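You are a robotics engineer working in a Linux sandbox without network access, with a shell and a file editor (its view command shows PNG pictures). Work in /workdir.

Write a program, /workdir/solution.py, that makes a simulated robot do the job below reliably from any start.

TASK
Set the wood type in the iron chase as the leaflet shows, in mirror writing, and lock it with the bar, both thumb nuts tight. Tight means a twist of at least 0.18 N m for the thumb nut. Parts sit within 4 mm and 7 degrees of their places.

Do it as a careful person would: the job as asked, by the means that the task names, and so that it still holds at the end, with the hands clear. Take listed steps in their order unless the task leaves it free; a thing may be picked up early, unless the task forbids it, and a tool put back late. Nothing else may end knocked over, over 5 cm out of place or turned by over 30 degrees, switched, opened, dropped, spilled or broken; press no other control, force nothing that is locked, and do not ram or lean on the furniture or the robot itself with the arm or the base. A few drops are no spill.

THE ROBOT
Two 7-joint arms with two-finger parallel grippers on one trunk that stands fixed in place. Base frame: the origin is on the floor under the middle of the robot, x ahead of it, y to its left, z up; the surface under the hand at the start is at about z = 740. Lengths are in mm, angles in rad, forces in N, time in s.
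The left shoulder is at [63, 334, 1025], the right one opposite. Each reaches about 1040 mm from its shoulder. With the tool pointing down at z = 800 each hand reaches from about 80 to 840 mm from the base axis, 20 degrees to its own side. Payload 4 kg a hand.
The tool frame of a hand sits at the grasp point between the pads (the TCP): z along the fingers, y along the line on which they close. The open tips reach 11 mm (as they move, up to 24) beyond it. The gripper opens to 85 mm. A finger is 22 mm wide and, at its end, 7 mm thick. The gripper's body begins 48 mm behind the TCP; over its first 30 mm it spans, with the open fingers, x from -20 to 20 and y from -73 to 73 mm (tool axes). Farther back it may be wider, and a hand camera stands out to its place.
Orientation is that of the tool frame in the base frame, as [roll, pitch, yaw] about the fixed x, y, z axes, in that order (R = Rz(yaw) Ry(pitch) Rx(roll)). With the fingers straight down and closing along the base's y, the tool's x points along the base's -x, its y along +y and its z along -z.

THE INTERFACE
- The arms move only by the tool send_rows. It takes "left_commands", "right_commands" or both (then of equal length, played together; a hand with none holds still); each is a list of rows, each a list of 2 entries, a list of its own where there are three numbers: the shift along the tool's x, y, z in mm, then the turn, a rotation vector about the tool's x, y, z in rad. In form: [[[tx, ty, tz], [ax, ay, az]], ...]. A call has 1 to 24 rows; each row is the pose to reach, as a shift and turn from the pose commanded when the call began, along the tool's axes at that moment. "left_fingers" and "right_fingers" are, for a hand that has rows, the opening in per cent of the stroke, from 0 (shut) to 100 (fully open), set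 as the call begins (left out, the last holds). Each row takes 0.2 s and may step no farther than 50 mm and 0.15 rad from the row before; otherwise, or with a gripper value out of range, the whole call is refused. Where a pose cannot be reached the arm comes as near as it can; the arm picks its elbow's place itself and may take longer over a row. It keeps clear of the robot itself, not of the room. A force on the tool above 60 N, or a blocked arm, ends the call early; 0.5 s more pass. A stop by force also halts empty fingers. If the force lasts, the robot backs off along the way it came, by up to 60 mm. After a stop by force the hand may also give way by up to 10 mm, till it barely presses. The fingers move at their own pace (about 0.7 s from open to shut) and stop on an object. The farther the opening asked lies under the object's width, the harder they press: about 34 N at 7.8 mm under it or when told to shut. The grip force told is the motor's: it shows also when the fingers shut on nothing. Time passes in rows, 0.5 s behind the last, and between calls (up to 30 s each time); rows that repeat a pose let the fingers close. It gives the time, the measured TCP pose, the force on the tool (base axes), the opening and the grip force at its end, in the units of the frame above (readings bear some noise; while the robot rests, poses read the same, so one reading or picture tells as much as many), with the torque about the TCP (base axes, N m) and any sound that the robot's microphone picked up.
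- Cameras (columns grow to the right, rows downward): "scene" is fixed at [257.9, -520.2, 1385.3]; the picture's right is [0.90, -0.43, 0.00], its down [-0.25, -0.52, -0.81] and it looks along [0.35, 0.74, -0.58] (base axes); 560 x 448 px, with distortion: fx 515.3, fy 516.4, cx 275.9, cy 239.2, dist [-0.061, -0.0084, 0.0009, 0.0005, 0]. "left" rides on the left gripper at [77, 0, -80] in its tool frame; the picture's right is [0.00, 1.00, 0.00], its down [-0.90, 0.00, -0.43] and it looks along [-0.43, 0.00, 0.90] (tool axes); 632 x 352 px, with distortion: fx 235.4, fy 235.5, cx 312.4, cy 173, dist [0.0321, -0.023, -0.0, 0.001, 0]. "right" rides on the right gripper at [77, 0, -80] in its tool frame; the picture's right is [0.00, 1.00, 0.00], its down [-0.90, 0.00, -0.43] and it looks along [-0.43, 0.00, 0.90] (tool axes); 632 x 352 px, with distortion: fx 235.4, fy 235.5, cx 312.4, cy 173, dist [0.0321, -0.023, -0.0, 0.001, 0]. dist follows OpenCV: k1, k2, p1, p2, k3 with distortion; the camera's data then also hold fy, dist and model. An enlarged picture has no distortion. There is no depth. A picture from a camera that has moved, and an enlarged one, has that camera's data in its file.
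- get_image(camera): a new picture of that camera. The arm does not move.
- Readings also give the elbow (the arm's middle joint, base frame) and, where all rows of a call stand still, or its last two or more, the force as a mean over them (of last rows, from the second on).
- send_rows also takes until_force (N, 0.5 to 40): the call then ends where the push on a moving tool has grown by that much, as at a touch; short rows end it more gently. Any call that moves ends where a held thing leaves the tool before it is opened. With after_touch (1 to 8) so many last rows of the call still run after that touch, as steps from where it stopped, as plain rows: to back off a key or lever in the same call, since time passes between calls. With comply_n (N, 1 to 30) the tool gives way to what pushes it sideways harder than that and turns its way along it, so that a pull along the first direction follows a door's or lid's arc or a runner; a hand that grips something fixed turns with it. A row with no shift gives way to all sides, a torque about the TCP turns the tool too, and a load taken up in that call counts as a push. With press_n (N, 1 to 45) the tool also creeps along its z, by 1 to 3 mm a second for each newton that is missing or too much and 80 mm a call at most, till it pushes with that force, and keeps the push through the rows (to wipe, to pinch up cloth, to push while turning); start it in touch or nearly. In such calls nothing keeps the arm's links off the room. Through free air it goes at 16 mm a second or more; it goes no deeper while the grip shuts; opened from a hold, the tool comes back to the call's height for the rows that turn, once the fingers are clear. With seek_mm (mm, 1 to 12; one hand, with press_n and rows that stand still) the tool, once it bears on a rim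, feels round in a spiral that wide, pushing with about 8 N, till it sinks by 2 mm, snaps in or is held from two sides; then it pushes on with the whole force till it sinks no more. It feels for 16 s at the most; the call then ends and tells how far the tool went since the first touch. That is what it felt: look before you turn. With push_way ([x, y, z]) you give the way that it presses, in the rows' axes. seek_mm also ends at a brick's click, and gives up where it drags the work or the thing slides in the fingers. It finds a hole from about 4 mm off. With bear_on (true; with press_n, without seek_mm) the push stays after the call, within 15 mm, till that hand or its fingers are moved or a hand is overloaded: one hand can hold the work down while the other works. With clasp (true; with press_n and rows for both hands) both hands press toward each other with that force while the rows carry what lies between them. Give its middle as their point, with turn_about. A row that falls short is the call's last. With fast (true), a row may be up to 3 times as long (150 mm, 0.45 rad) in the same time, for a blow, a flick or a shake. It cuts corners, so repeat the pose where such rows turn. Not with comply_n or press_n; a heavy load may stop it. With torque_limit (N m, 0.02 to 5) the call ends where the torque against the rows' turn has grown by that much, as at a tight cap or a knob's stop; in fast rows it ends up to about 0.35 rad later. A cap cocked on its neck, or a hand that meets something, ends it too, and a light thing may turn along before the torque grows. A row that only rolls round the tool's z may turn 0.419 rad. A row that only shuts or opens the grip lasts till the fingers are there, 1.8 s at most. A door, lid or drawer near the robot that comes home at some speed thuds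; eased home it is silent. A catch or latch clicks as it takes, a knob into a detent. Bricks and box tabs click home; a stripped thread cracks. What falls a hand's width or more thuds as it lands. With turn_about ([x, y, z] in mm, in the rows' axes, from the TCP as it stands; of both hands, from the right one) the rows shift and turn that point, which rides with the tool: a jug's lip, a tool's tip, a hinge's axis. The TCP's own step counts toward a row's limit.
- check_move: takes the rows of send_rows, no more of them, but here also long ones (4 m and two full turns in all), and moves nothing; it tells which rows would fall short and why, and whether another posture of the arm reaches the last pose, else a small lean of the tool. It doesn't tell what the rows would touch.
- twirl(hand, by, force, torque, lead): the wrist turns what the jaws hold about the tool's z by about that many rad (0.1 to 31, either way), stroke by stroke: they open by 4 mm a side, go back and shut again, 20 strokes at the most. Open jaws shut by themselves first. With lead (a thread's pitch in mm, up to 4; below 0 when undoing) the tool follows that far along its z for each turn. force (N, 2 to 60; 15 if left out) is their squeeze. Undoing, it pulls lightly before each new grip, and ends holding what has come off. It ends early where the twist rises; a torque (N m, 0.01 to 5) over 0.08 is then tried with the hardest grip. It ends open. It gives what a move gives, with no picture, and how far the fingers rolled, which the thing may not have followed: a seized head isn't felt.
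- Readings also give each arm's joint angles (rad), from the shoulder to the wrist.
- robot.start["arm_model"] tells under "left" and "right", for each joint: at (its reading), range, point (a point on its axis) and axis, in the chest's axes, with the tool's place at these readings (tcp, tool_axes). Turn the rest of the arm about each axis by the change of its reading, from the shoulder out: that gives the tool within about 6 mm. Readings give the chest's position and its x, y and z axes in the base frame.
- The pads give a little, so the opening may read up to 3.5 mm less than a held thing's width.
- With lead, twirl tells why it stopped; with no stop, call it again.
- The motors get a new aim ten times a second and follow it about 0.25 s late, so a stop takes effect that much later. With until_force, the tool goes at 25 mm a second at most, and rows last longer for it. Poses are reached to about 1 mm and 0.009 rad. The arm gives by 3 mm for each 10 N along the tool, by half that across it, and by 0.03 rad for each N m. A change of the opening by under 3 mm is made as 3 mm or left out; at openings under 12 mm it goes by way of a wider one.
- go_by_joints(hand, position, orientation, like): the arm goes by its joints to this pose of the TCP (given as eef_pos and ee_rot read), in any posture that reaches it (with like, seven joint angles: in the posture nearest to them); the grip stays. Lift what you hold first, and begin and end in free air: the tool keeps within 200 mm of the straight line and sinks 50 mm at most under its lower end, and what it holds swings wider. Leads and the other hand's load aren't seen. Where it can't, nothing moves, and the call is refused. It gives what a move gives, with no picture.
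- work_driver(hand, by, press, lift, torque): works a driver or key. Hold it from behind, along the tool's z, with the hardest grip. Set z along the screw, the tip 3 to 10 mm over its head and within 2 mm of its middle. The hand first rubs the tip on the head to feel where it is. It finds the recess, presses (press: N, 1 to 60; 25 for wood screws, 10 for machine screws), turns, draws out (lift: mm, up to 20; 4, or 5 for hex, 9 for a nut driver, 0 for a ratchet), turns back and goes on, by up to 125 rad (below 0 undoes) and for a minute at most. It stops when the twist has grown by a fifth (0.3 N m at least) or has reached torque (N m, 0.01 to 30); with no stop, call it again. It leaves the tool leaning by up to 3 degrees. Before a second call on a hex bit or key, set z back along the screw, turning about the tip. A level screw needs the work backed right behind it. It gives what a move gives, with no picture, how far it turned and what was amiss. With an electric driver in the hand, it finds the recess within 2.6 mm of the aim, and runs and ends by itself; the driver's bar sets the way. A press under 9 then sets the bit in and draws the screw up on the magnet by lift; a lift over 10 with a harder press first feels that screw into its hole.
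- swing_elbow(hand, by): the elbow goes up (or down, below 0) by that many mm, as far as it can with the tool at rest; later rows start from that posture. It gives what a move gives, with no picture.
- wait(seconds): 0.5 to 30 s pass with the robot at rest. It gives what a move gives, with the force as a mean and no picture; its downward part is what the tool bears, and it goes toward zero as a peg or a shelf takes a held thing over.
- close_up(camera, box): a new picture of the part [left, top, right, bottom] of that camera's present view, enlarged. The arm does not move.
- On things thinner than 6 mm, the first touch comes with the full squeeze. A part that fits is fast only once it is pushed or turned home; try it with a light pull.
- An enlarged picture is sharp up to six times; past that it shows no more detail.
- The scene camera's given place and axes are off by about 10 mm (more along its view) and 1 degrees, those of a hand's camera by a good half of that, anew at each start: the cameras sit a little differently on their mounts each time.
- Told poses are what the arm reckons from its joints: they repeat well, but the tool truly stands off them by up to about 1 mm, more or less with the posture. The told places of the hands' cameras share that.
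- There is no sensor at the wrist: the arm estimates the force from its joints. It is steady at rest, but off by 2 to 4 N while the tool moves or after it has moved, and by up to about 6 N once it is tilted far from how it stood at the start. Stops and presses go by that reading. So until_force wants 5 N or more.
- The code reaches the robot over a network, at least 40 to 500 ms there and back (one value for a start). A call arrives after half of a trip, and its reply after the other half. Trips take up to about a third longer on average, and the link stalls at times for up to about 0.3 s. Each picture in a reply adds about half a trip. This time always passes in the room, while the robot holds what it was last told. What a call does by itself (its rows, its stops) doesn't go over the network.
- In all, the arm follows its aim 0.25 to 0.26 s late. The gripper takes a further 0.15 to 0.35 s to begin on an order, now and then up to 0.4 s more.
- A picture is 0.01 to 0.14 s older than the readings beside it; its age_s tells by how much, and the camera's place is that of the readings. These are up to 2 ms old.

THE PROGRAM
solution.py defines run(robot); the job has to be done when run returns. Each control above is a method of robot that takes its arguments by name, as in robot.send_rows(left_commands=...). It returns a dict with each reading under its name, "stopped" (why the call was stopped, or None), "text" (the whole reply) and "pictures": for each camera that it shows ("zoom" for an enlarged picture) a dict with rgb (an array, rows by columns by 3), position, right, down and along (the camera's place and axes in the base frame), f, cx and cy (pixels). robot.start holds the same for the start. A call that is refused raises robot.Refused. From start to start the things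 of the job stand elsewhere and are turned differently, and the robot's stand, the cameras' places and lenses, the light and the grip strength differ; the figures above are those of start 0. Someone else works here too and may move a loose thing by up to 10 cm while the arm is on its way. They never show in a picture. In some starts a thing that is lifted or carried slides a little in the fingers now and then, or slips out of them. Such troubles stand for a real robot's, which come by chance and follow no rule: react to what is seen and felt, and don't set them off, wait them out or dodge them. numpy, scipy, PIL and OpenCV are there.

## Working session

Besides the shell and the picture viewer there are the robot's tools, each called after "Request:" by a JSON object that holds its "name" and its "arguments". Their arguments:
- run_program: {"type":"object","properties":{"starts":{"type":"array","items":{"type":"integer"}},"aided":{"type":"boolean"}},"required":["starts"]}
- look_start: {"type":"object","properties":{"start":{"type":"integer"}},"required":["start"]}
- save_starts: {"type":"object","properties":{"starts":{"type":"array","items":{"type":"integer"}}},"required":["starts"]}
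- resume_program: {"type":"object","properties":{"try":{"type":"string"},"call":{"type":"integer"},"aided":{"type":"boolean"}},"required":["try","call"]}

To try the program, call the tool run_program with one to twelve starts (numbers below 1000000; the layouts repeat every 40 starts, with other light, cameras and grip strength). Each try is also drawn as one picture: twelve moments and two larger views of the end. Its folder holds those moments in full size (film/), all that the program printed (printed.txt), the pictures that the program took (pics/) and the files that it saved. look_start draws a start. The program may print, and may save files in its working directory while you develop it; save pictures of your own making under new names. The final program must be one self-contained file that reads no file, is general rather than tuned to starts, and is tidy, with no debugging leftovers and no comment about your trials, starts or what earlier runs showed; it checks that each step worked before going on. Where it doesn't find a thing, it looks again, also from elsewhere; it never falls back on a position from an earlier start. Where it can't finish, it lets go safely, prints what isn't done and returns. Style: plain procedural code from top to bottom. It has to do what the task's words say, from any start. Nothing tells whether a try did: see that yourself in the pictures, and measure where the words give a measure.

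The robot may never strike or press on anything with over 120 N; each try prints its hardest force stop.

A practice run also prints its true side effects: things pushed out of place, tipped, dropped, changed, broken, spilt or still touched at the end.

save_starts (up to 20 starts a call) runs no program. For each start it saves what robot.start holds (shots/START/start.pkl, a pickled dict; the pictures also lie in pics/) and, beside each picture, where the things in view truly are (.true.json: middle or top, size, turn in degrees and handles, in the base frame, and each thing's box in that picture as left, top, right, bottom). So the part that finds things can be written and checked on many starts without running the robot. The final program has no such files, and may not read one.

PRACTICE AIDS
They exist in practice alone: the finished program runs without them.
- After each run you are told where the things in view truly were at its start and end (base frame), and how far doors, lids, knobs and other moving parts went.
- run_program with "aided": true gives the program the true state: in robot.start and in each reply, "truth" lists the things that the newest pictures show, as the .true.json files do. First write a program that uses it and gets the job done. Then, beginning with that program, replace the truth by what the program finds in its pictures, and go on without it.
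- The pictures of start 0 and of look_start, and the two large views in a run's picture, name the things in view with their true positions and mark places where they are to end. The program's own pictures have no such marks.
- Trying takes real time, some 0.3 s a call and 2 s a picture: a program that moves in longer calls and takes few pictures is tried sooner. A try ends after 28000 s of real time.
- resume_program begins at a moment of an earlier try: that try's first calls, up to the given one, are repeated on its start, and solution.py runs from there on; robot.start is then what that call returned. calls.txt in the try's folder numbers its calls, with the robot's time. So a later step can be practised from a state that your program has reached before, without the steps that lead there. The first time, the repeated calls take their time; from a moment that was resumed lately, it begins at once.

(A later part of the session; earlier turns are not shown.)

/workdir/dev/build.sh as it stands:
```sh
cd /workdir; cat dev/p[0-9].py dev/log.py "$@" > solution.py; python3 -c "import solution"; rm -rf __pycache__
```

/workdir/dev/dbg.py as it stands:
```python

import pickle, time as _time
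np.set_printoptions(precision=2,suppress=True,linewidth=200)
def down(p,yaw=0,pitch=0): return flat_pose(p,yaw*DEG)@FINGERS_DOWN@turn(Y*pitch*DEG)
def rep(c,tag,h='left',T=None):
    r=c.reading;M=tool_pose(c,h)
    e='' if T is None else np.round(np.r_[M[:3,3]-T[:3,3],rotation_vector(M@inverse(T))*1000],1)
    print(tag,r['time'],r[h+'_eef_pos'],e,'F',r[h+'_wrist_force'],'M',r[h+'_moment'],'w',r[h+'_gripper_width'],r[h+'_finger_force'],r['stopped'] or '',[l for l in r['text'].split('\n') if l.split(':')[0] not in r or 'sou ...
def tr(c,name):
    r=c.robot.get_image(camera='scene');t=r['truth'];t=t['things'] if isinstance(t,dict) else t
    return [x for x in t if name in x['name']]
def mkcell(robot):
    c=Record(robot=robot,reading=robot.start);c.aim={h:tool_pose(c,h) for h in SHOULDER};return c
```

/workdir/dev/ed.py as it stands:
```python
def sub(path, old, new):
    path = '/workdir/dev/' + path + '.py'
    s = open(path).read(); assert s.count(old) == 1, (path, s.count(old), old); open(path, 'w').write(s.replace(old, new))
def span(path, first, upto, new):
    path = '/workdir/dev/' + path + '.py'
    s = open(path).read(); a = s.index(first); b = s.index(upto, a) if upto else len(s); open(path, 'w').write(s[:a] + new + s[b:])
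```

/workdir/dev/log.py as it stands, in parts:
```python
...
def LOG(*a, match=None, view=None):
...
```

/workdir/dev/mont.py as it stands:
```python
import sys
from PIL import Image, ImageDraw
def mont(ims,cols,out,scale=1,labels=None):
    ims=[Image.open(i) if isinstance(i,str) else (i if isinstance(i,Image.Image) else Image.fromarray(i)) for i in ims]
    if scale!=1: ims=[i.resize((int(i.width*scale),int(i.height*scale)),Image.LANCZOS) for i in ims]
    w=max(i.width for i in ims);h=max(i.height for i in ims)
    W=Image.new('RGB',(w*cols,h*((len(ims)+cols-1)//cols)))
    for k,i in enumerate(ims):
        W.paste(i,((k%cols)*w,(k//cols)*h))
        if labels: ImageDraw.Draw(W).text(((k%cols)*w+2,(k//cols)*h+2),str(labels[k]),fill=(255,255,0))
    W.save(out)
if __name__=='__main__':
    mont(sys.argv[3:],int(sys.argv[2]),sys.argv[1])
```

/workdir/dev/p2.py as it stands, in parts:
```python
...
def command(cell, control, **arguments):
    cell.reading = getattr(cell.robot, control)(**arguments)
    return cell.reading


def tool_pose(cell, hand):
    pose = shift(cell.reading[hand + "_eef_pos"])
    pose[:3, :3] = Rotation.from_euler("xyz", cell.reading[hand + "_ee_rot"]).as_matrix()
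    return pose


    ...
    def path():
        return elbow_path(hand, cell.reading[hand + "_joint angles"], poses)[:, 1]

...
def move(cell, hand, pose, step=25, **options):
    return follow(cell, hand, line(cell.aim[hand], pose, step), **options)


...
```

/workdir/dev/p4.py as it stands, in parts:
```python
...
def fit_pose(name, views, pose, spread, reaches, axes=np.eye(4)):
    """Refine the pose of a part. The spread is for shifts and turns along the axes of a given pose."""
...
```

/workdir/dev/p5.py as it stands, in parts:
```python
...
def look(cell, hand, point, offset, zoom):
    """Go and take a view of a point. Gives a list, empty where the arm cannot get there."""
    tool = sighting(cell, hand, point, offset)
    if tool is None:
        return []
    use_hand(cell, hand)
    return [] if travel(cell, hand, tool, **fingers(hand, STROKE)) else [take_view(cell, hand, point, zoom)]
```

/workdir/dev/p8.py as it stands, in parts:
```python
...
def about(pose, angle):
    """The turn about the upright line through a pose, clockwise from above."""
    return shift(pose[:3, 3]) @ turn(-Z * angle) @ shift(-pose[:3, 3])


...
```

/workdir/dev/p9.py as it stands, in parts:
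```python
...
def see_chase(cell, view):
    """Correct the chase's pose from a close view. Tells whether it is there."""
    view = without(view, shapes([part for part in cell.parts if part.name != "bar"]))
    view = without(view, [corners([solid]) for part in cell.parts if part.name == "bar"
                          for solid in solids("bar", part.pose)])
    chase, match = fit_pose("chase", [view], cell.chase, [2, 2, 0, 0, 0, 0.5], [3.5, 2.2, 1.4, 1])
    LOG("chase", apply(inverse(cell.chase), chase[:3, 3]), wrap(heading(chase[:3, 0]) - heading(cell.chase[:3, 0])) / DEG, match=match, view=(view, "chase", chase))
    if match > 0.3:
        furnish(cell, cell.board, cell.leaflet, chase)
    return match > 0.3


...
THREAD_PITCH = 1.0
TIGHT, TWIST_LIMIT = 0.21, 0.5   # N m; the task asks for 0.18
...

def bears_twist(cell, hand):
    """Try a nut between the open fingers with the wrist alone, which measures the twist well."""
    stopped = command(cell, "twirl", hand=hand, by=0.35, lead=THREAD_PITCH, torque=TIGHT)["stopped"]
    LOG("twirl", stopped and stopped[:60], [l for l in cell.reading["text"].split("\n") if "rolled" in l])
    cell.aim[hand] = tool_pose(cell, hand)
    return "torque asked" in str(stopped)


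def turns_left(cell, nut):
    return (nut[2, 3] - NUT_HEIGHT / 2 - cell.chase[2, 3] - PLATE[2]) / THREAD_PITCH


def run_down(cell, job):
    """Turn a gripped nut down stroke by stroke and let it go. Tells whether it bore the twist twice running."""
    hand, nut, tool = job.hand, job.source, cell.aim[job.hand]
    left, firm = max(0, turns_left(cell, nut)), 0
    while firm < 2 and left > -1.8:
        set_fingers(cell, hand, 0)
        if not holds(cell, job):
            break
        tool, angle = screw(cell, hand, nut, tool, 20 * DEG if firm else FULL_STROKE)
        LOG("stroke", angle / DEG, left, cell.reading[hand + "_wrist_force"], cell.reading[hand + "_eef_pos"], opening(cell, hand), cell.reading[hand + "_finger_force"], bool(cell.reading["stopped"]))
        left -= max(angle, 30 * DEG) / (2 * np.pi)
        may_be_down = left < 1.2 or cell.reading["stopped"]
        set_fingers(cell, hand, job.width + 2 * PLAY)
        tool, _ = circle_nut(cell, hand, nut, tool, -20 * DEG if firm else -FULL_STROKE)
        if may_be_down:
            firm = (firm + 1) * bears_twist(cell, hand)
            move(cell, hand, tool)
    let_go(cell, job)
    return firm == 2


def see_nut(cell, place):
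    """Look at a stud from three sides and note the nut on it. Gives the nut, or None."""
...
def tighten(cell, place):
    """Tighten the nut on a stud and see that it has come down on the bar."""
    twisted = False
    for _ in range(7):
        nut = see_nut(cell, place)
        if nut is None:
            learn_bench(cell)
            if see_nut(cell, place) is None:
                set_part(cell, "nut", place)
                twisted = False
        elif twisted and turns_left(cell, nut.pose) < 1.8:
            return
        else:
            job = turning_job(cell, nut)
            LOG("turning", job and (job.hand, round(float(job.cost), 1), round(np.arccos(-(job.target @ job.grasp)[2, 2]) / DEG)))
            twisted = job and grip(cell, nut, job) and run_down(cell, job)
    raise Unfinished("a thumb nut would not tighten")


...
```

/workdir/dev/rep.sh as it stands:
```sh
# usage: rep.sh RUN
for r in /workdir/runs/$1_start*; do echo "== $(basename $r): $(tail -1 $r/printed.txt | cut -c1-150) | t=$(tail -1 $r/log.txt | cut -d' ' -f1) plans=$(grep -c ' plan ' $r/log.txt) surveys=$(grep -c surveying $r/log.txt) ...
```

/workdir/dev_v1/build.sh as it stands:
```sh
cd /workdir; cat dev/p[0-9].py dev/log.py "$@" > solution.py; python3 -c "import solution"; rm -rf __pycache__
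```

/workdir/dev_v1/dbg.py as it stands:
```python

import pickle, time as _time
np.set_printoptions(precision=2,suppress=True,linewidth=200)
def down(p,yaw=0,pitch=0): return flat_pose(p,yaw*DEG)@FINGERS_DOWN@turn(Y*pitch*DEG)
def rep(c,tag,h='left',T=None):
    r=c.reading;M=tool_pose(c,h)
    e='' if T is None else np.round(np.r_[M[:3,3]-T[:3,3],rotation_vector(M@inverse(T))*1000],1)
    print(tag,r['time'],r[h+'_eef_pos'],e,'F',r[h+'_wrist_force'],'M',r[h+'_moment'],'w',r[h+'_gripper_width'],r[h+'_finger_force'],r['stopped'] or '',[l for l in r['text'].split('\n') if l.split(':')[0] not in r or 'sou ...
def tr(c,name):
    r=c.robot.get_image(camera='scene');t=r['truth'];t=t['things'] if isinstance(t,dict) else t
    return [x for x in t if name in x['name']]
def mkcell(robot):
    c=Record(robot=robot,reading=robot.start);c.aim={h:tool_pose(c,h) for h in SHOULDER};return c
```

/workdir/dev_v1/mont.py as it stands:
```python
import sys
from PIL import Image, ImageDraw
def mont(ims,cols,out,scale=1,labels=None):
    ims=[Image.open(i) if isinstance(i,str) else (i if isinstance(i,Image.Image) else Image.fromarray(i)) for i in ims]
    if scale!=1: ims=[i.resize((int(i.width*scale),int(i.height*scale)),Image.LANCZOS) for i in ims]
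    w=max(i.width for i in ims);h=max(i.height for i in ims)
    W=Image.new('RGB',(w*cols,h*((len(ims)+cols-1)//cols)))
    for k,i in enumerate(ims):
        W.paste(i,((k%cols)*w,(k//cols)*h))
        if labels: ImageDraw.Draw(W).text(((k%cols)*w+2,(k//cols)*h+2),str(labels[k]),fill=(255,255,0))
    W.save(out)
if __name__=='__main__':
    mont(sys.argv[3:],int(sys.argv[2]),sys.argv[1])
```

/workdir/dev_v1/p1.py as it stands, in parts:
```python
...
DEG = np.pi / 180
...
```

```bash
cd /workdir && cp -r dev dev_v2 && python3 - <<'EOF'
import sys; sys.path.insert(0,'/workdir/dev')
from ed import *
span('p9','def bears_twist','def turns_left','''def bears_twist(cell, hand, nut, tool):
    """Try a nut with the wrist alone, which measures the twist well. The pads may slip, so three holds are tried."""
    for angle in (0, 15, 30):
        move(cell, hand, about(nut, angle * DEG) @ tool)
        stopped = command(cell, "twirl", hand=hand, by=0.35, lead=THREAD_PITCH, torque=TIGHT)["stopped"]
        LOG("twirl", angle, stopped and stopped[:60], [l for l in cell.reading["text"].split("\\n") if "rolled" in l])
        cell.aim[hand] = tool_pose(cell, hand)
        if stopped:
            break
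    move(cell, hand, tool)
    return "torque asked" in str(stopped)


''')
sub('p9','''        may_be_down = left < 1.2 or cell.reading["stopped"]
''','''        may_be_down = left < 0.6 or cell.reading["stopped"]
''')
sub('p9','''            firm = (firm + 1) * bears_twist(cell, hand)
            move(cell, hand, tool)
''','''            firm = (firm + 1) * bears_twist(cell, hand, nut, tool)
''')
sub('p9','''    chase, match = fit_pose("chase", [view], cell.chase, [2, 2, 0, 0, 0, 0.5], [3.5, 2.2, 1.4, 1])
''','''    chase, match = fit_pose("chase", [view], cell.chase, [2, 2, 0, 0, 0, 0.5], [3.5, 2.2, 1.4, 1])
    pushed = fit_pose("chase", [view], cell.chase, [8, 8, 0, 0, 0, 3], [10, 6, 3.5, 2.2, 1.4, 1])
    if pushed[1] > match + 0.15:
        chase, match = pushed
''')
sub('p9','''    for _ in range(7):
        nut = see_nut(cell, place)
''','''    for _ in range(7):
        for view in look(cell, "left", cell.chase[:3, 3], Z * 200, 1.6):
            see_chase(cell, view)
        nut = see_nut(cell, place)
''')
EOF
for r in runs/02[678]_start*; do echo -n "$(basename $r): "; awk '/== tighten/{printf " | "} / stroke /{l=$4} /twirl the twist/{ if(!d) printf "%s ", l}' $r/log.txt; grep ' stroke ' $r/log.txt | tail -1 | awk '{print "  F="$(NF-1)}'; done
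```

```text
026_start0:  | 1.09 0.67  | 1.12 0.93   F=34.20
026_start11:  | 0 -0.08  | 1.02 0.61   F=23.90
026_start13:  | 0.95 0.66  | 0.92 0.50   F=37.00
026_start16:  | 0.34 0.05  | 0.77 0.36   F=32.90
026_start3:  | 0.76 0.34  | 1.06 0.64   F=32.90
026_start7:  | 0.69 0.30  | 0.92 0.50   F=35.10
026_start8:  | 0.17 -0.29 -0.37  | 0.27 -0.15   F=42.60
026_start9:  | 0.26 -0.07  | 0.68 0.27   F=21.70
027_start17:  | 1.12 0.70  | 0.74 0.34   F=32.10
027_start18:  | 0.69 0.27  | 0.50 0.42   F=41.50
027_start19:  | 0.68 0.27  | 0.73 0.23 0.04   F=26.90
027_start20:  | 0.72 0.22 0.14  | 0.42 0.08   F=35.50
027_start21: 027_start22:  | 0.48 0.06  | 0.99 0.57   F=26.80
027_start23:  | 1.21 0.79  | 1.13 0.72   F=20.10
027_start24:  | 0.64 0.24  | 0.70 0.28   F=31.70
028_start21:  | 0.29 -0.13  | 0.31 0.05   F=41.70
028_start25:  | 0.46 0.04  | 0.39 -0.02   F=23.70
028_start26:  | 0.31 -0.10  | -0.36 -0.46   F=25.80
028_start27:  | -0.28 -0.65  | 0.70 0.31   F=42.00
028_start28:  | -0.63 -0.71  | -0.53 -0.95   F=22.80
028_start29:  | 0.40 0.04  | 0.74 0.33   F=44.80
028_start53:  | -1.27 0.14 -0.31 -0.75 -0.55 -0.91  | 0.41 0.33   F=20.50
028_start63:  | 0.77 0.27 0.19  | 0.98 0.56   F=41.70
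```

```bash
cd /workdir && sed -i 's/may_be_down = left < 0.6/may_be_down = left < 0.8/' dev/p9.py && sh dev/build.sh && python3 -c "import ast;ast.parse(open('solution.py').read())"
```

```text
(no output)
```

Request:
{"name": "run_program", "arguments": {"starts": [53,23,44,50,55,66,41,42]}}

```text
start 53: the program ran to its end; ended at 1427 s after 630 calls; force stops 0; side effects: none; picture: runs/030_start53/film.png
truly, at the start (base frame, mm): iron chase middle [676.0, 65.0, 763.0], turned -176.0 degrees; letter t block middle [524.0, 306.0, 752.0], turned 100.0 degrees; letter h block middle [702.0, -123.0, 761.0], turned 155.0 degrees; letter a block middle [542.0, -95.0, 761.0], turned -52.0 degrees; letter n block middle [791.0, -64.0, 752.0], turned -18.0 degrees; letter k block middle [457.0, -69.0, 752.0], turned 36.0 degrees; red leaf block middle [573.0, 357.0, 752.0], turned -163.0 degrees; letter y block middle [635.0, -59.0, 761.0], turned 124.0 degrees; letter o block middle [610.0, -129.0, 761.0], turned -106.0 degrees; letter u block middle [419.0, 47.0, 752.0], turned -170.0 degrees; green leaf block middle [417.0, 96.0, 752.0], turned 45.0 degrees; locking bar middle [437.0, 260.0, 754.0], turned -153.0 degrees; thumb nut middle [700.0, 342.0, 748.0], turned -57.0 degrees; thumb nut middle [397.0, -47.0, 748.0], turned 37.0 degrees; steel washer middle [530.0, -501.0, 760.0], turned -90.0 degrees; felt pad middle [527.0, -687.0, 764.0], turned -90.0 degrees
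truly, at the end (base frame, mm): iron chase middle [676.0, 63.0, 763.0], turned -177.0 degrees; letter t block middle [619.0, 36.0, 769.0], turned -177.0 degrees; letter h block middle [640.0, 37.0, 769.0], turned 3.0 degrees; letter a block middle [663.0, 38.0, 769.0], turned -177.0 degrees; letter n block middle [687.0, 40.0, 769.0], turned 3.0 degrees; letter k block middle [709.0, 41.0, 769.0], turned -177.0 degrees; red leaf block middle [618.0, 84.0, 769.0], turned -177.0 degrees; letter y block middle [641.0, 85.0, 769.0], turned -177.0 degrees; letter o block middle [662.0, 86.0, 769.0], turned -177.0 degrees; letter u block middle [682.0, 87.0, 769.0], turned -177.0 degrees; green leaf block middle [706.0, 89.0, 769.0], turned -177.0 degrees; locking bar middle [731.0, 66.0, 772.0], turned 4.0 degrees; thumb nut middle [727.0, 134.0, 780.0], turned 61.0 degrees; thumb nut middle [735.0, -1.0, 780.0], turned -80.0 degrees; wing nut middle [530.0, -392.0, 758.0], turned 0.0 degrees; yellow leaf blotter middle [527.0, -263.0, 763.0], turned -90.0 degrees
The type is set and locked, both thumb nuts tight.

start 23: the program ran to its end; ended at 1380 s after 704 calls; force stops 0; side effects: none; picture: runs/030_start23/film.png
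truly, at the start (base frame, mm): iron chase middle [645.0, 81.0, 763.0], turned -88.0 degrees; letter t block middle [758.0, 173.0, 761.0], turned 60.0 degrees; letter h block middle [628.0, -83.0, 761.0], turned -87.0 degrees; letter a block middle [747.0, 243.0, 761.0], turned -61.0 degrees; letter n block middle [567.0, -52.0, 761.0], turned 101.0 degrees; letter k block middle [425.0, 347.0, 752.0], turned 57.0 degrees; red leaf block middle [710.0, 329.0, 752.0], turned 143.0 degrees; letter y block middle [442.0, -94.0, 752.0], turned -141.0 degrees; letter o block middle [760.0, -70.0, 761.0], turned -90.0 degrees; letter u block middle [826.0, 267.0, 752.0], turned 22.0 degrees; green leaf block middle [430.0, 126.0, 752.0], turned 143.0 degrees; locking bar middle [497.0, 143.0, 763.0], turned -174.0 degrees; thumb nut middle [588.0, 355.0, 748.0], turned -92.0 degrees; thumb nut middle [394.0, 66.0, 748.0], turned -82.0 degrees; yellow leaf blotter middle [527.0, -263.0, 763.0], turned -90.0 degrees; press lid middle [625.0, -263.0, 767.0], turned -90.0 degrees
truly, at the end (base frame, mm): iron chase middle [644.0, 81.0, 763.0], turned -88.0 degrees; letter t block middle [670.0, 24.0, 769.0], turned -88.0 degrees; letter h block middle [670.0, 45.0, 769.0], turned -88.0 degrees; letter a block middle [669.0, 68.0, 769.0], turned -88.0 degrees; letter n block middle [668.0, 92.0, 769.0], turned 92.0 degrees; letter k block middle [668.0, 116.0, 769.0], turned -88.0 degrees; red leaf block middle [622.0, 24.0, 769.0], turned -88.0 degrees; letter y block middle [622.0, 47.0, 769.0], turned -88.0 degrees; letter o block middle [621.0, 68.0, 769.0], turned -88.0 degrees; letter u block middle [621.0, 89.0, 769.0], turned -88.0 degrees; green leaf block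 middle [619.0, 111.0, 769.0], turned -88.0 degrees; locking bar middle [643.0, 137.0, 772.0], turned 92.0 degrees; thumb nut middle [574.0, 135.0, 780.0], turned -92.0 degrees; thumb nut middle [710.0, 140.0, 780.0], turned -147.0 degrees; wing nut middle [530.0, -392.0, 758.0], turned 0.0 degrees; yellow leaf blotter middle [527.0, -263.0, 763.0], turned -90.0 degrees
The type is set and locked, both thumb nuts tight.

start 44: the program ran to its end; ended at 1395 s after 710 calls; force stops 0; side effects: none; picture: runs/030_start44/film.png
truly, at the start (base frame, mm): iron chase middle [689.0, 94.0, 763.0], turned 176.0 degrees; letter t block middle [521.0, 337.0, 752.0], turned -72.0 degrees; letter h block middle [405.0, 76.0, 752.0], turned 140.0 degrees; letter a block middle [696.0, 339.0, 752.0], turned -94.0 degrees; letter n block middle [555.0, 37.0, 761.0], turned -39.0 degrees; letter k block middle [790.0, -112.0, 752.0], turned 98.0 degrees; red leaf block middle [745.0, 238.0, 761.0], turned 178.0 degrees; letter y block middle [659.0, -90.0, 761.0], turned 46.0 degrees; letter o block middle [476.0, -78.0, 761.0], turned -112.0 degrees; letter u block middle [645.0, 318.0, 752.0], turned -3.0 degrees; green leaf block middle [413.0, 154.0, 752.0], turned 3.0 degrees; locking bar middle [483.0, -119.0, 760.0], turned 91.0 degrees; thumb nut middle [511.0, 217.0, 757.0], turned -85.0 degrees; thumb nut middle [370.0, 137.0, 748.0], turned 17.0 degrees; blue project board middle [625.0, 60.0, 744.0], turned -90.0 degrees; yellow leaf blotter middle [527.0, -263.0, 763.0], turned -90.0 degrees
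truly, at the end (base frame, mm): iron chase middle [689.0, 93.0, 763.0], turned 175.0 degrees; letter t block middle [629.0, 73.0, 769.0], turned 175.0 degrees; letter h block middle [650.0, 72.0, 769.0], turned -5.0 degrees; letter a block middle [673.0, 70.0, 769.0], turned 175.0 degrees; letter n block middle [696.0, 68.0, 769.0], turned -5.0 degrees; letter k block middle [719.0, 66.0, 769.0], turned 175.0 degrees; red leaf block middle [635.0, 122.0, 769.0], turned 175.0 degrees; letter y block middle [657.0, 119.0, 769.0], turned 175.0 degrees; letter o block middle [678.0, 118.0, 769.0], turned 175.0 degrees; letter u block middle [699.0, 117.0, 769.0], turned 176.0 degrees; green leaf block middle [722.0, 115.0, 769.0], turned 176.0 degrees; locking bar middle [745.0, 89.0, 772.0], turned 175.0 degrees; thumb nut middle [739.0, 21.0, 780.0], turned -144.0 degrees; thumb nut middle [749.0, 157.0, 780.0], turned -113.0 degrees; wing nut middle [530.0, -392.0, 758.0], turned 0.0 degrees; yellow leaf blotter middle [527.0, -263.0, 763.0], turned -90.0 degrees
The type is set and locked, both thumb nuts tight.

start 50: the program ran to its end; ended at 1541 s after 877 calls; force stops 0; side effects: none; picture: runs/030_start50/film.png
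truly, at the start (base frame, mm): iron chase middle [699.0, 61.0, 763.0], turned 100.0 degrees; letter t block middle [408.0, 79.0, 752.0], turned 75.0 degrees; letter h block middle [605.0, -83.0, 761.0], turned 150.0 degrees; letter a block middle [655.0, 236.0, 761.0], turned -77.0 degrees; letter n block middle [769.0, 205.0, 761.0], turned 53.0 degrees; letter k block middle [571.0, 129.0, 761.0], turned 141.0 degrees; red leaf block middle [458.0, 207.0, 756.0], turned -68.0 degrees; letter y block middle [428.0, 126.0, 752.0], turned -4.0 degrees; letter o block middle [677.0, -133.0, 761.0], turned -117.0 degrees; letter u block middle [399.0, 193.0, 752.0], turned -170.0 degrees; green leaf block middle [482.0, 163.0, 761.0], turned -129.0 degrees; locking bar middle [607.0, 372.0, 754.0], turned -88.0 degrees; thumb nut middle [502.0, 104.0, 757.0], turned 157.0 degrees; thumb nut middle [392.0, -25.0, 748.0], turned -162.0 degrees; yellow leaf blotter middle [527.0, -263.0, 763.0], turned -90.0 degrees; blue project board middle [625.0, 60.0, 744.0], turned -90.0 degrees
truly, at the end (base frame, mm): iron chase middle [700.0, 62.0, 763.0], turned 100.0 degrees; letter t block middle [667.0, 115.0, 769.0], turned 100.0 degrees; letter h block middle [670.0, 94.0, 769.0], turned -80.0 degrees; letter a block middle [674.0, 72.0, 769.0], turned 100.0 degrees; letter n block middle [678.0, 48.0, 769.0], turned -80.0 degrees; letter k block middle [682.0, 27.0, 769.0], turned 100.0 degrees; red leaf block middle [714.0, 121.0, 769.0], turned 100.0 degrees; letter y block middle [718.0, 99.0, 769.0], turned 100.0 degrees; letter o block middle [721.0, 78.0, 769.0], turned -80.0 degrees; letter u block middle [725.0, 58.0, 769.0], turned 100.0 degrees; green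 leaf block middle [729.0, 36.0, 769.0], turned 100.0 degrees; locking bar middle [710.0, 7.0, 772.0], turned -80.0 degrees; thumb nut middle [642.0, -4.0, 780.0], turned -151.0 degrees; thumb nut middle [776.0, 19.0, 780.0], turned 35.0 degrees; wing nut middle [530.0, -392.0, 758.0], turned 0.0 degrees; yellow leaf blotter middle [527.0, -263.0, 763.0], turned -90.0 degrees
The type is set and locked, both thumb nuts tight.

start 55: the program ran to its end; ended at 1361 s after 597 calls; force stops 0; side effects: none; picture: runs/030_start55/film.png
truly, at the start (base frame, mm): iron chase middle [702.0, 73.0, 763.0], turned 89.0 degrees; letter t block middle [573.0, 32.0, 761.0], turned -96.0 degrees; letter h block middle [697.0, -108.0, 761.0], turned 74.0 degrees; letter a block middle [522.0, 318.0, 752.0], turned 77.0 degrees; letter n block middle [403.0, -33.0, 752.0], turned -127.0 degrees; letter k block middle [653.0, -38.0, 761.0], turned -4.0 degrees; red leaf block middle [745.0, 369.0, 752.0], turned -62.0 degrees; letter y block middle [482.0, -43.0, 761.0], turned -136.0 degrees; letter o block middle [519.0, 12.0, 761.0], turned -177.0 degrees; letter u block middle [584.0, 322.0, 752.0], turned 46.0 degrees; green leaf block middle [555.0, 259.0, 761.0], turned 50.0 degrees; locking bar middle [398.0, 94.0, 754.0], turned -29.0 degrees; thumb nut middle [662.0, 238.0, 757.0], turned -74.0 degrees; thumb nut middle [494.0, 120.0, 757.0], turned 94.0 degrees; yellow leaf blotter middle [527.0, -263.0, 763.0], turned -90.0 degrees; blue project board middle [625.0, 60.0, 744.0], turned -90.0 degrees
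truly, at the end (base frame, mm): iron chase middle [701.0, 72.0, 763.0], turned 89.0 degrees; letter t block middle [678.0, 131.0, 769.0], turned 89.0 degrees; letter h block middle [678.0, 110.0, 769.0], turned 89.0 degrees; letter a block middle [677.0, 87.0, 769.0], turned 89.0 degrees; letter n block middle [677.0, 63.0, 769.0], turned 89.0 degrees; letter k block middle [677.0, 41.0, 769.0], turned 89.0 degrees; red leaf block middle [726.0, 128.0, 769.0], turned 89.0 degrees; letter y block middle [726.0, 105.0, 769.0], turned 89.0 degrees; letter o block middle [726.0, 84.0, 769.0], turned -91.0 degrees; letter u block middle [725.0, 63.0, 769.0], turned 89.0 degrees; green leaf block middle [725.0, 41.0, 769.0], turned 89.0 degrees; locking bar middle [699.0, 17.0, 772.0], turned 89.0 degrees; thumb nut middle [632.0, 18.0, 780.0], turned -159.0 degrees; thumb nut middle [768.0, 15.0, 780.0], turned 74.0 degrees; wing nut middle [530.0, -392.0, 758.0], turned 0.0 degrees; yellow leaf blotter middle [527.0, -263.0, 763.0], turned -90.0 degrees
The type is set and locked, both thumb nuts tight.

start 66: the program ran to its end; ended at 1205 s after 622 calls; force stops 0; side effects: none; picture: runs/030_start66/film.png
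truly, at the start (base frame, mm): iron chase middle [685.0, 60.0, 763.0], turned -90.0 degrees; letter t block middle [555.0, -35.0, 761.0], turned 164.0 degrees; letter h block middle [526.0, 25.0, 761.0], turned 31.0 degrees; letter a block middle [708.0, 249.0, 761.0], turned -93.0 degrees; letter n block middle [816.0, -79.0, 761.0], turned -44.0 degrees; letter k block middle [686.0, 327.0, 752.0], turned -128.0 degrees; red leaf block middle [617.0, 256.0, 761.0], turned 76.0 degrees; letter y block middle [640.0, -81.0, 761.0], turned 157.0 degrees; letter o block middle [809.0, 4.0, 761.0], turned -77.0 degrees; letter u block middle [576.0, 94.0, 761.0], turned 6.0 degrees; green leaf block middle [704.0, -57.0, 761.0], turned 121.0 degrees; locking bar middle [431.0, 89.0, 754.0], turned 27.0 degrees; thumb nut middle [817.0, 200.0, 757.0], turned 83.0 degrees; thumb nut middle [517.0, -124.0, 752.0], turned 42.0 degrees; steel washer middle [580.0, -501.0, 760.0], turned -90.0 degrees; felt pad middle [577.0, -687.0, 764.0], turned -90.0 degrees
truly, at the end (base frame, mm): iron chase middle [684.0, 60.0, 763.0], turned -90.0 degrees; letter t block middle [708.0, 2.0, 769.0], turned -90.0 degrees; letter h block middle [709.0, 23.0, 769.0], turned 90.0 degrees; letter a block middle [709.0, 46.0, 769.0], turned -90.0 degrees; letter n block middle [708.0, 70.0, 769.0], turned -90.0 degrees; letter k block middle [708.0, 92.0, 769.0], turned -90.0 degrees; red leaf block middle [660.0, 4.0, 769.0], turned -90.0 degrees; letter y block middle [661.0, 27.0, 769.0], turned -90.0 degrees; letter o block middle [661.0, 48.0, 769.0], turned -90.0 degrees; letter u block middle [661.0, 68.0, 769.0], turned -90.0 degrees; green leaf block middle [661.0, 91.0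, 769.0], turned -90.0 degrees; locking bar middle [684.0, 116.0, 772.0], turned -90.0 degrees; thumb nut middle [752.0, 116.0, 780.0], turned -8.0 degrees; thumb nut middle [616.0, 116.0, 780.0], turned 39.0 degrees; wing nut middle [580.0, -392.0, 758.0], turned 0.0 degrees; yellow leaf blotter middle [577.0, -263.0, 763.0], turned -90.0 degrees
The type is set and locked, both thumb nuts tight.

start 41: the program ran to its end; ended at 1373 s after 730 calls; force stops 0; side effects: none; picture: runs/030_start41/film.png
truly, at the start (base frame, mm): iron chase middle [685.0, 160.0, 763.0], turned -90.0 degrees; letter t block middle [727.0, 419.0, 752.0], turned 135.0 degrees; letter h block middle [816.0, 45.0, 761.0], turned 118.0 degrees; letter a block middle [508.0, 408.0, 752.0], turned -33.0 degrees; letter n block middle [583.0, -28.0, 761.0], turned 135.0 degrees; letter k block middle [593.0, 268.0, 761.0], turned 85.0 degrees; red leaf block middle [549.0, 320.0, 761.0], turned -22.0 degrees; letter y block middle [851.0, 165.0, 751.0], turned -9.0 degrees; letter o block middle [824.0, -38.0, 761.0], turned 38.0 degrees; letter u block middle [497.0, 188.0, 752.0], turned -164.0 degrees; green leaf block middle [772.0, -2.0, 761.0], turned 63.0 degrees; locking bar middle [557.0, 160.0, 763.0], turned 0.0 degrees; thumb nut middle [537.0, 44.0, 757.0], turned -67.0 degrees; thumb nut middle [617.0, 356.0, 757.0], turned 26.0 degrees; felt pad middle [577.0, -587.0, 764.0], turned -90.0 degrees; steel washer middle [580.0, -401.0, 760.0], turned -90.0 degrees
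truly, at the end (base frame, mm): iron chase middle [686.0, 160.0, 763.0], turned -90.0 degrees; letter t block middle [710.0, 101.0, 769.0], turned -90.0 degrees; letter h block middle [710.0, 122.0, 769.0], turned 90.0 degrees; letter a block middle [710.0, 145.0, 769.0], turned -90.0 degrees; letter n block middle [710.0, 169.0, 769.0], turned 90.0 degrees; letter k block middle [711.0, 191.0, 769.0], turned -90.0 degrees; red leaf block middle [662.0, 103.0, 769.0], turned -90.0 degrees; letter y block middle [662.0, 126.0, 769.0], turned -90.0 degrees; letter o block middle [662.0, 147.0, 769.0], turned 90.0 degrees; letter u block middle [662.0, 168.0, 769.0], turned -90.0 degrees; green leaf block middle [663.0, 190.0, 769.0], turned -90.0 degrees; locking bar middle [687.0, 215.0, 772.0], turned -90.0 degrees; thumb nut middle [618.0, 215.0, 780.0], turned -37.0 degrees; thumb nut middle [754.0, 215.0, 780.0], turned -142.0 degrees; steel washer middle [580.0, -349.0, 760.0], turned -90.0 degrees; steel washer middle [580.0, -401.0, 760.0], turned -90.0 degrees
The type is set and locked, both thumb nuts tight.

start 42: the program ran to its end; ended at 1313 s after 777 calls; force stops 0; side effects: none; picture: runs/030_start42/film.png
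truly, at the start (base frame, mm): iron chase middle [635.0, 60.0, 763.0], turned -90.0 degrees; letter t block middle [528.0, 374.0, 752.0], turned -100.0 degrees; letter h block middle [365.0, 29.0, 752.0], turned 99.0 degrees; letter a block middle [577.0, 276.0, 761.0], turned 127.0 degrees; letter n block middle [484.0, -104.0, 761.0], turned -139.0 degrees; letter k block middle [684.0, 254.0, 761.0], turned -79.0 degrees; red leaf block middle [748.0, 305.0, 752.0], turned -159.0 degrees; letter y block middle [760.0, -138.0, 761.0], turned 61.0 degrees; letter o block middle [772.0, -48.0, 761.0], turned 19.0 degrees; letter u block middle [498.0, 230.0, 761.0], turned -105.0 degrees; green leaf block middle [694.0, -112.0, 761.0], turned 112.0 degrees; locking bar middle [482.0, 81.0, 763.0], turned -158.0 degrees; thumb nut middle [753.0, 169.0, 757.0], turned -102.0 degrees; thumb nut middle [649.0, -119.0, 757.0], turned -175.0 degrees; yellow leaf blotter middle [527.0, -263.0, 763.0], turned -90.0 degrees; blue project board middle [625.0, 60.0, 744.0], turned -90.0 degrees
truly, at the end (base frame, mm): iron chase middle [635.0, 60.0, 763.0], turned -90.0 degrees; letter t block middle [660.0, 2.0, 769.0], turned -90.0 degrees; letter h block middle [660.0, 23.0, 769.0], turned 90.0 degrees; letter a block middle [660.0, 46.0, 769.0], turned -90.0 degrees; letter n block middle [660.0, 69.0, 769.0], turned -90.0 degrees; letter k block middle [660.0, 92.0, 769.0], turned -90.0 degrees; red leaf block middle [612.0, 3.0, 769.0], turned -90.0 degrees; letter y block middle [611.0, 26.0, 769.0], turned -90.0 degrees; letter o block middle [611.0, 48.0, 769.0], turned -90.0 degrees; letter u block middle [611.0, 68.0, 769.0], turned -90.0 degrees; green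 leaf block middle [611.0, 91.0, 769.0], turned -90.0 degrees; locking bar middle [454.0, 59.0, 754.0], turned 32.0 degrees; thumb nut middle [753.0, 169.0, 757.0], turned -102.0 degrees; thumb nut middle [649.0, -119.0, 757.0], turned -175.0 degrees; wing nut middle [530.0, -392.0, 758.0], turned 0.0 degrees; yellow leaf blotter middle [527.0, -263.0, 763.0], turned -90.0 degrees
Not finished: a part would not go to its place: bar. Not set: bar. Nuts tight: 0 of 2.
```

```bash
cd /workdir && sh dev/rep.sh 030; sed -n '/== set_part bar/,$p' runs/030_start42/log.txt | cut -c1-190 | head -90
```

```text
== 030_start23: The type is set and locked, both thumb nuts tight. | t=1373 plans=16 surveys=2 swings=1 maxelbow= 413.1
372 EVENT send_rows stopped in row 10 (left hand): the held thing left the tool; the commanded pose is now the measured one []  
== 030_start41: The type is set and locked, both thumb nuts tight. | t=1367 plans=17 surveys=3 swings=4 maxelbow= 513.0
539 EVENT send_rows stopped in row 14 (left hand): the held thing left the tool; the commanded pose is now the measured one []  
617 EVENT send_rows stopped in row 4 (left hand): the held thing left the tool; the commanded pose is now the measured one []  
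== 030_start42: Not finished: a part would not go to its place: bar. Not set: bar. Nuts tight: 0 of 2. | t=1304 plans=27 surveys=16 swings=0 maxelbow= 371.0
656 EVENT send_rows stopped in row 4 (left hand): the held thing left the tool; the commanded pose is now the measured one []  
== 030_start44: The type is set and locked, both thumb nuts tight. | t=1388 plans=17 surveys=3 swings=0 maxelbow= 365.0
279 EVENT send_rows stopped in row 6 (left hand): the held thing left the tool; the commanded pose is now the measured one []  
548 pick missed 0.00  
== 030_start50: The type is set and locked, both thumb nuts tight. | t=1537 plans=16 surveys=1 swings=0 maxelbow= 397.1
== 030_start53: The type is set and locked, both thumb nuts tight. | t=1419 plans=14 surveys=2 swings=0 maxelbow= 422.0
== 030_start55: The type is set and locked, both thumb nuts tight. | t=1353 plans=13 surveys=1 swings=1 maxelbow= 408.0
== 030_start66: The type is set and locked, both thumb nuts tight. | t=1199 plans=14 surveys=2 swings=0 maxelbow= 392.0
546 EVENT send_rows stopped in row 4 (left hand): the held thing left the tool; the commanded pose is now the measured one []  
643 == set_part bar call 376  
643 plan bar bar [482.42  80.73 761.18] ('left', True, 3.2, 42.0, 0)  
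646 pick bar left [ 0.45 -0.11  0.14] m0.63 #57
656 EVENT send_rows stopped in row 4 (left hand): the held thing left the tool; the commanded pose is now the measured one []  
686 surveying 405  
697 inspect_bar 0.51  
697 note ('bar', array([454.5,  58.4, 756.9]), 179, 0.51) True  
697 plan bar bar [454.53  58.45 756.89] None  
731 surveying 431  
742 inspect_bar 0.52  
742 note ('bar', array([454.5,  58.6, 757.2]), 180, 0.52) True  
742 plan bar bar [454.53  58.56 757.17] None  
776 surveying 457  
787 inspect_bar 0.52  
787 note ('bar', array([454.5,  58.4, 756.7]), 180, 0.52) True  
787 plan bar bar [454.45  58.38 756.74] None  
820 surveying 483  
830 inspect_bar 0.51  
830 note ('bar', array([454.5,  58.5, 756.7]), 180, 0.51) True  
830 plan bar bar [454.54  58.48 756.73] None  
863 surveying 509  
873 inspect_bar 0.52  
873 note ('bar', array([454.5,  58.5, 756.7]), 180, 0.52) True  
873 plan bar bar [454.52  58.45 756.75] None  
907 surveying 535  
918 inspect_bar 0.52  
918 note ('bar', array([454.6,  58.4, 756.9]), 179, 0.52) True  
918 plan bar bar [454.61  58.42 756.86] None  
952 surveying 561  
962 inspect_bar 0.51  
962 note ('bar', array([454.6,  58.4, 756.9]), 180, 0.51) True  
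962 plan bar bar [454.59  58.41 756.94] None  
995 surveying 587  
1005 inspect_bar 0.50  
1005 note ('bar', array([454.4,  58.3, 757.2]), 180, 0.5) True  
1005 plan bar bar [454.41  58.32 757.2 ] None  
1038 surveying 613  
1048 inspect_bar 0.53  
1048 note ('bar', array([454.5,  58.6, 757.3]), 179, 0.53) True  
1048 plan bar bar [454.53  58.61 757.26] None  
1082 surveying 639  
1092 inspect_bar 0.53  
1092 note ('bar', array([454.6,  58.5, 757.1]), 179, 0.53) True  
1092 plan bar bar [454.55  58.51 757.14] None  
1124 surveying 665  
1133 inspect_bar 0.51  
1133 note ('bar', array([454.5,  58.4, 756.7]), 179, 0.51) True  
1133 plan bar bar [454.46  58.37 756.68] None  
1165 surveying 691  
1175 inspect_bar 0.49  
1175 note ('bar', array([454.7,  58.5, 756.6]), 180, 0.49) True  
1175 plan bar bar [454.72  58.46 756.57] None  
1204 surveying 717  
1213 inspect_bar 0.53  
1213 note ('bar', array([454.5,  58.5, 757. ]), 179, 0.53) True  
1213 plan bar bar [454.55  58.54 757.01] None  
1247 surveying 743  
1258 inspect_bar 0.52  
1258 note ('bar', array([454.6,  58.6, 757.1]), 179, 0.52) True  
1258 plan bar bar [454.59  58.62 757.12] None  
1293 surveying 769  
1304 inspect_bar 0.52  
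1304 note ('bar', array([454.5,  58.6, 757. ]), 179, 0.52) True  
1304 plan bar bar [454.55  58.56 757.02] None  
```

```bash
cd /workdir && sed -n '/== set_part K/,/== set_part red/p' runs/030_start23/log.txt | cut -c1-190; sed -n '/== tighten/,$p' runs/030_start53/log.txt | cut -c1-150 | grep -v "stroke 1[35]0.00 [1-5]"
```

```text
356 == set_part K call 225  
356 plan K K [424.26 348.14 751.38] ('left', True, 2.9, 26.0, 0)  
361 pick K left [ 0.62 -0.02  0.14] m0.77 #16
372 EVENT send_rows stopped in row 10 (left hand): the held thing left the tool; the commanded pose is now the measured one []  
396 surveying 252  
408 inspect_bar 0.58  
408 note ('bar', array([497.3, 143.6, 761.4]), 1, 0.58) True  
420 identify 266 [ 484. -174.  750.] None  
440 identify 277 [472. 328. 750.] ('block', 0.5453841432587045)  
460 elbow swing_elbow [277.9, 338.1, 1385.0] -0.35  
468 note ('block', array([463.5, 337.1, 751.9]), 179, 0.55) True  
468 plan K block [463.46 337.15 751.9 ] ('left', False, 15.6, 22.0, 50)  
487 pick block left [-0.09  0.47 -0.12] m0.46 #17
504 grip block [-0.48 -0.06 -0.42] [ 0.01  0.82 -0.04] m0.66 #18
528 identify 316 [380. -30. 750.] ('K', 0.5218630558015975)  
528 note ('K', array([380.1, -29.7, 753.9]), 89, 0.52) True  
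528 plan K K [380.09 -29.68 753.85] ('left', False, 11.3, 21.0, 40)  
542 pick K left [-1.06  0.   -0.33] m0.76 #19
559 grip K [0.71 0.27 0.13] [ 0.14  1.64 -0.1 ] m0.75 #20
580 note ('K', array([379.5, -29.5, 751.4]), 0, 0.6) True  
580 plan K K [379.47 -29.47 751.38] ('left', True, 2.9, 26.0, 0)  
585 pick K left [-0.28  0.24  0.04] m0.72 #21
597 grip K [1.08 0.23 0.26] [ 0.11 -0.34 -0.11] m0.80 #22
597 chase [0.1  0.12 0.  ] 0.03 m0.94 #23
604 lower [0.04 0.45 0.73] [-1.3, 0.5, 3.4] None  
606 slide [-0.99  0.16  1.1 ] [-2.9, 3.0, 5.2] None  
611 sits K [0.27 0.56 0.64] [ 0.02 -0.62  0.01] m0.31 #24
611 == set_part red leaf call 358  
871 == tighten  call 434  
873 chase [0.19 0.08 0.  ] -0.08 m0.88 #67
884 see_nut [0.41 0.09 0.72] 0.75 m0.81 
884 turning ('left', 9.4, 20)  
892 pick nut left [-0.12 -0.03  0.01] m0.76 #68
903 stroke 100.00 5.73 [2.0, -0.5, -0.3] [735.4, 7.3, 807.5] 23.70 21.00 False  
915 stroke 120.00 5.45 [1.4, 1.4, 0.2] [735.3, 7.5, 808.1] 25.30 20.50 False  
926 stroke 120.00 5.12 [0.5, 0.0, -0.5] [735.5, 7.8, 807.3] 25.30 21.20 False  
938 stroke 120.00 4.79 [0.2, -1.1, 0.5] [735.3, 7.0, 806.5] 23.70 21.00 False  
950 stroke 120.00 4.45 [1.8, 1.5, -0.8] [735.1, 7.3, 806.4] 25.30 20.60 False  
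964 stroke 120.00 4.12 [1.4, 0.5, 0.8] [735.2, 7.5, 805.8] 25.30 20.80 False  
976 stroke 120.00 3.79 [0.4, 0.7, -1.1] [735.3, 7.3, 805.7] 23.70 20.90 False  
988 stroke 120.00 3.45 [0.8, 1.0, -0.2] [735.2, 7.1, 805.6] 25.30 20.90 False  
1000 stroke 120.00 3.12 [5.0, -0.9, -1.7] [735.1, 6.2, 805.2] 23.70 20.90 False  
1012 stroke 120.00 2.79 [-0.4, -0.3, -0.8] [735.2, 6.4, 805.0] 25.30 20.40 False  
1024 stroke 120.00 2.45 [2.0, 0.1, -0.4] [735.0, 7.3, 804.6] 25.30 20.40 False  
1036 stroke 120.00 2.12 [1.3, 0.3, -2.8] [735.2, 6.8, 804.1] 23.70 21.00 False  
1048 stroke 120.00 1.79 [0.9, 0.9, 0.5] [735.2, 6.5, 804.2] 25.30 20.80 False  
1060 stroke 120.00 1.45 [1.8, 0.1, 0.5] [734.9, 7.2, 803.7] 24.80 20.90 False  
1072 stroke 120.00 1.12 [1.7, -0.7, -1.6] [735.0, 6.3, 803.2] 23.70 20.90 False  
1085 twirl 0 None ['fingers rolled: 0.349']  
1094 twirl 15 None ['fingers rolled: 0.349']  
1108 twirl 30 the twist at the wrist rose to the torque asked for ['fingers rolled: 0.017']  
1113 stroke 20.00 0.79 [1.5, -3.6, -0.3] [729.5, -2.2, 803.0] 25.50 21.30 False  
1130 twirl 0 the twist at the wrist rose to the torque asked for ['fingers rolled: 0.017']  
1136 chase [0.1  0.99 0.  ] -0.22 m0.80 #69
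1145 see_nut [ 0.18 -0.04 -4.3 ] 0.78 m0.80 
1145 == tighten  call 534  
1148 chase [-0.  -0.4  0. ] 0.04 m0.81 #70
1156 see_nut [ 0.07 -0.    0.34] 0.39 m0.80 
1156 turning ('left', 6.0, 0)  
1163 pick nut left [-0.12 -0.41 -0.08] m0.86 #71
1326 twirl 0 None ['fingers rolled: 0.349']  
1334 twirl 15 None ['fingers rolled: 0.349']  
1341 twirl 30 None ['fingers rolled: 0.349']  
1350 stroke 97.62 0.68 [0.1, -1.5, 0.5] [726.8, 134.7, 801.4] 23.90 20.60 True  
1371 twirl 0 the twist at the wrist rose to the torque asked for ['fingers rolled: 0.14']  
1376 stroke 20.00 0.41 [2.4, 0.8, 1.0] [727.0, 135.2, 802.0] 24.40 20.50 False  
1393 twirl 0 the twist at the wrist rose to the torque asked for ['fingers rolled: 0.14']  
1401 chase [-0.01  1.11  0.  ] -0.16 m0.81 #72
1410 see_nut [-0.35  0.28 -4.05] 0.89 m0.79 
1412 chase [ 0.33 -0.38  0.  ] 0.03 m0.78 #73
1412 sits T [-0.87  0.31  1.7 ] [2.13 0.75 0.4 ] m0.80 #74
1412 sits H [ 0.25 -0.15  1.04] [-2.09  0.92  0.02] m0.72 #75
1412 sits A [-0.37  0.35  1.19] [ 2.36  0.14 -0.  ] m0.71 #76
1412 sits N [ 0.2  -0.53  1.05] [-2.36  0.03 -0.09] m0.86 #77
1412 sits K [-0.79  0.68 -0.09] [ 2.63 -0.52 -0.11] m0.96 #78
1412 sits Y [-0.04 -0.36  0.24] [-2.95 -0.8  -0.24] m0.70 #79
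1412 sits O [0.19 0.21 0.78] [ 3.24  0.18 -0.01] m0.73 #80
1412 sits U [-0.42 -0.1   0.58] [-3.15  0.97 -0.05] m0.86 #81
1412 sits red leaf [-0.4   0.01  1.22] [-3.17 -0.92 -0.19] m0.74 #82
1412 sits green leaf [-0.59 -0.02  1.32] [-3.48 -2.55  0.22] m0.92 #83
1419 chase [-0.62  0.37  0.  ] 0.06 m0.58 #84
1419 sits N [-0.21 -0.29  0.29] [-1.85  0.03 -0.42] m0.64 #85
1419 sits K [-0.38  0.44  0.22] [ 2.43 -0.44 -0.2 ] m0.64 #86
```

```bash
cd /workdir && cat dev/off.py && ls runs/030_start42 | tr '\n' ' ' | cut -c1-1500
```

```text
import pickle,sys,glob,time,warnings
sys.path.insert(0,'/workdir/dev')
for f in sorted(glob.glob('/workdir/dev/p[0-9].py')):exec(compile(open(f).read(),f,'exec'))
exec(open('/workdir/dev/dbg.py').read())
from mont import mont
def unpack(v,w=85):
    r=Record(**{**v,'image':v['image'].astype(np.float32)});return without(r,finger_shapes(r.tool,w))
def load(path):
    d=pickle.load(open(path,'rb'))
    d['over']=[unpack(v) for p,v in d['over']];d['cal']=[unpack(v) for v in d['cal']]
    d['close']=[(t,p,[unpack(v) for v in vs]) for t,p,vs in d['close']]
    return d
SETS=sorted(glob.glob('/workdir/runs/01[56]_start*/data.pkl'))
def u8(im):return np.clip(np.nan_to_num(im),0,255).astype(np.uint8)
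def overlay(view,name,pose,col=(255,0,0),im=None):
    im=u8(view.image).copy() if im is None else im
    e,px,n=visible_edges(name,view,inverse(view.camera)@pose)
    for p in px:cv2.circle(im,tuple(int(round(x*4)) for x in p),4,col,-1,cv2.LINE_AA,2)
    return im
def room(d):
    c=Record(parts=[]);B=spot_board(d['over']) if len(d['over'])==9 else shift([625,60,749])
    furnish(c,B,spot_leaflet(d['over'],B),d['chase']);return c
def tname(t):
    n=t['name'];return 'nut' if 'nut' in n else 'bar' if 'bar' in n else n[7].upper() if 'letter' in n else n[:-6]

def unpng(v):
    im=cv2.imdecode(v['image'],-1).astype(np.float32);rgb=im[...,:3].copy();rgb[im[...,3]<128]=np.nan
    return Record(**{**v,'image':rgb})
def vload(run,n):
    v,name,pose=pickle.load(open(glob.glob('/workdir/runs/%s*/v%03d.pkl'%(run,n))[0],'rb'));return unpng(v),name,pose
def LOG(*a,**k):pass
import json,os
from PIL import Image
def cellof(run,n):
    return Record(**pickle.load(open(glob.glob('/workdir/runs/%s/cell%04d.pkl'%(run,n))[0],'rb')))
def pics(run,cell,first,last,hand='left',w=85):
    d='/workdir/runs/'+run
    calls=[int(l.split()[0]) for l in open(d+'/calls.txt') if 'close_up' in l]
    fs=sorted(glob.glob(d+'/pics/*_zoom.png'),key=lambda f:int(os.path.basename(f).split('_')[0]));assert len(fs)==len(calls),(len(fs),len(calls))
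    out=[]
    for c,f in zip(calls,fs):
        if first<=c<=last:
            p=json.load(open(f[:-3]+'json'));rgb=np.array(Image.open(f).convert('RGB'))
            tool=camera_pose(p)@inverse(cell.told_mount[hand])
            v=Record(image=cv2.GaussianBlur(rgb.astype(np.float32),(0,0),.7),focus=p['f'],centre=np.array([p['cx'],p['cy']]),tool=tool,camera=tool@cell.mount[hand],call=c)
            out.append(without(v,finger_shapes(tool,w)))
    return out
calls.txt cell0000.pkl cell0135.pkl cell0159.pkl cell0178.pkl cell0197.pkl cell0217.pkl cell0237.pkl cell0262.pkl cell0312.pkl cell0331.pkl cell0351.pkl cell0376.pkl film film.png id0065.pkl id0071.pkl id0077.pkl id0084.pkl id0090.pkl id0096.pkl id0102.pkl id0110.pkl id0116.pkl id0124.pkl id0130.pkl id0135.pkl id0294.pkl log.txt pics printed.txt solution.py survey0049.pkl survey0405.pkl survey0431.pkl survey0457.pkl survey0483.pkl survey0509.pkl survey0535.pkl survey0561.pkl survey0587.pkl survey0613.pkl survey0639.pkl survey0665.pkl survey0691.pkl survey0717.pkl survey0743.pkl survey0769.pkl trace.txt v000.pkl v001.pkl v002.pkl v003.pkl v004.pkl v005.pkl v006.pkl v007.pkl v008.pkl v009.pkl v010.pkl v011.pkl v012.pkl v013.pkl v014.pkl v015.pkl v016.pkl v017.pkl v018.pkl v019.pkl v020.pkl v021.pkl v022.pkl v023.pkl v024.pkl v025.pkl v026.pkl v027.pkl v028.pkl v029.pkl v030.pkl v031.pkl v032.pkl v033.pkl v034.pkl v035.pkl v036.pkl v037.pkl v038.pkl v039.pkl v040.pkl v041.pkl v042.pkl v043.pkl v044.pkl v045.pkl v046.pkl v047.pkl v048.pkl v049.pkl v050.pkl v051.pkl v052.pkl v053.pkl v054.pkl v055.pkl v056.pkl v057.pkl 
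```

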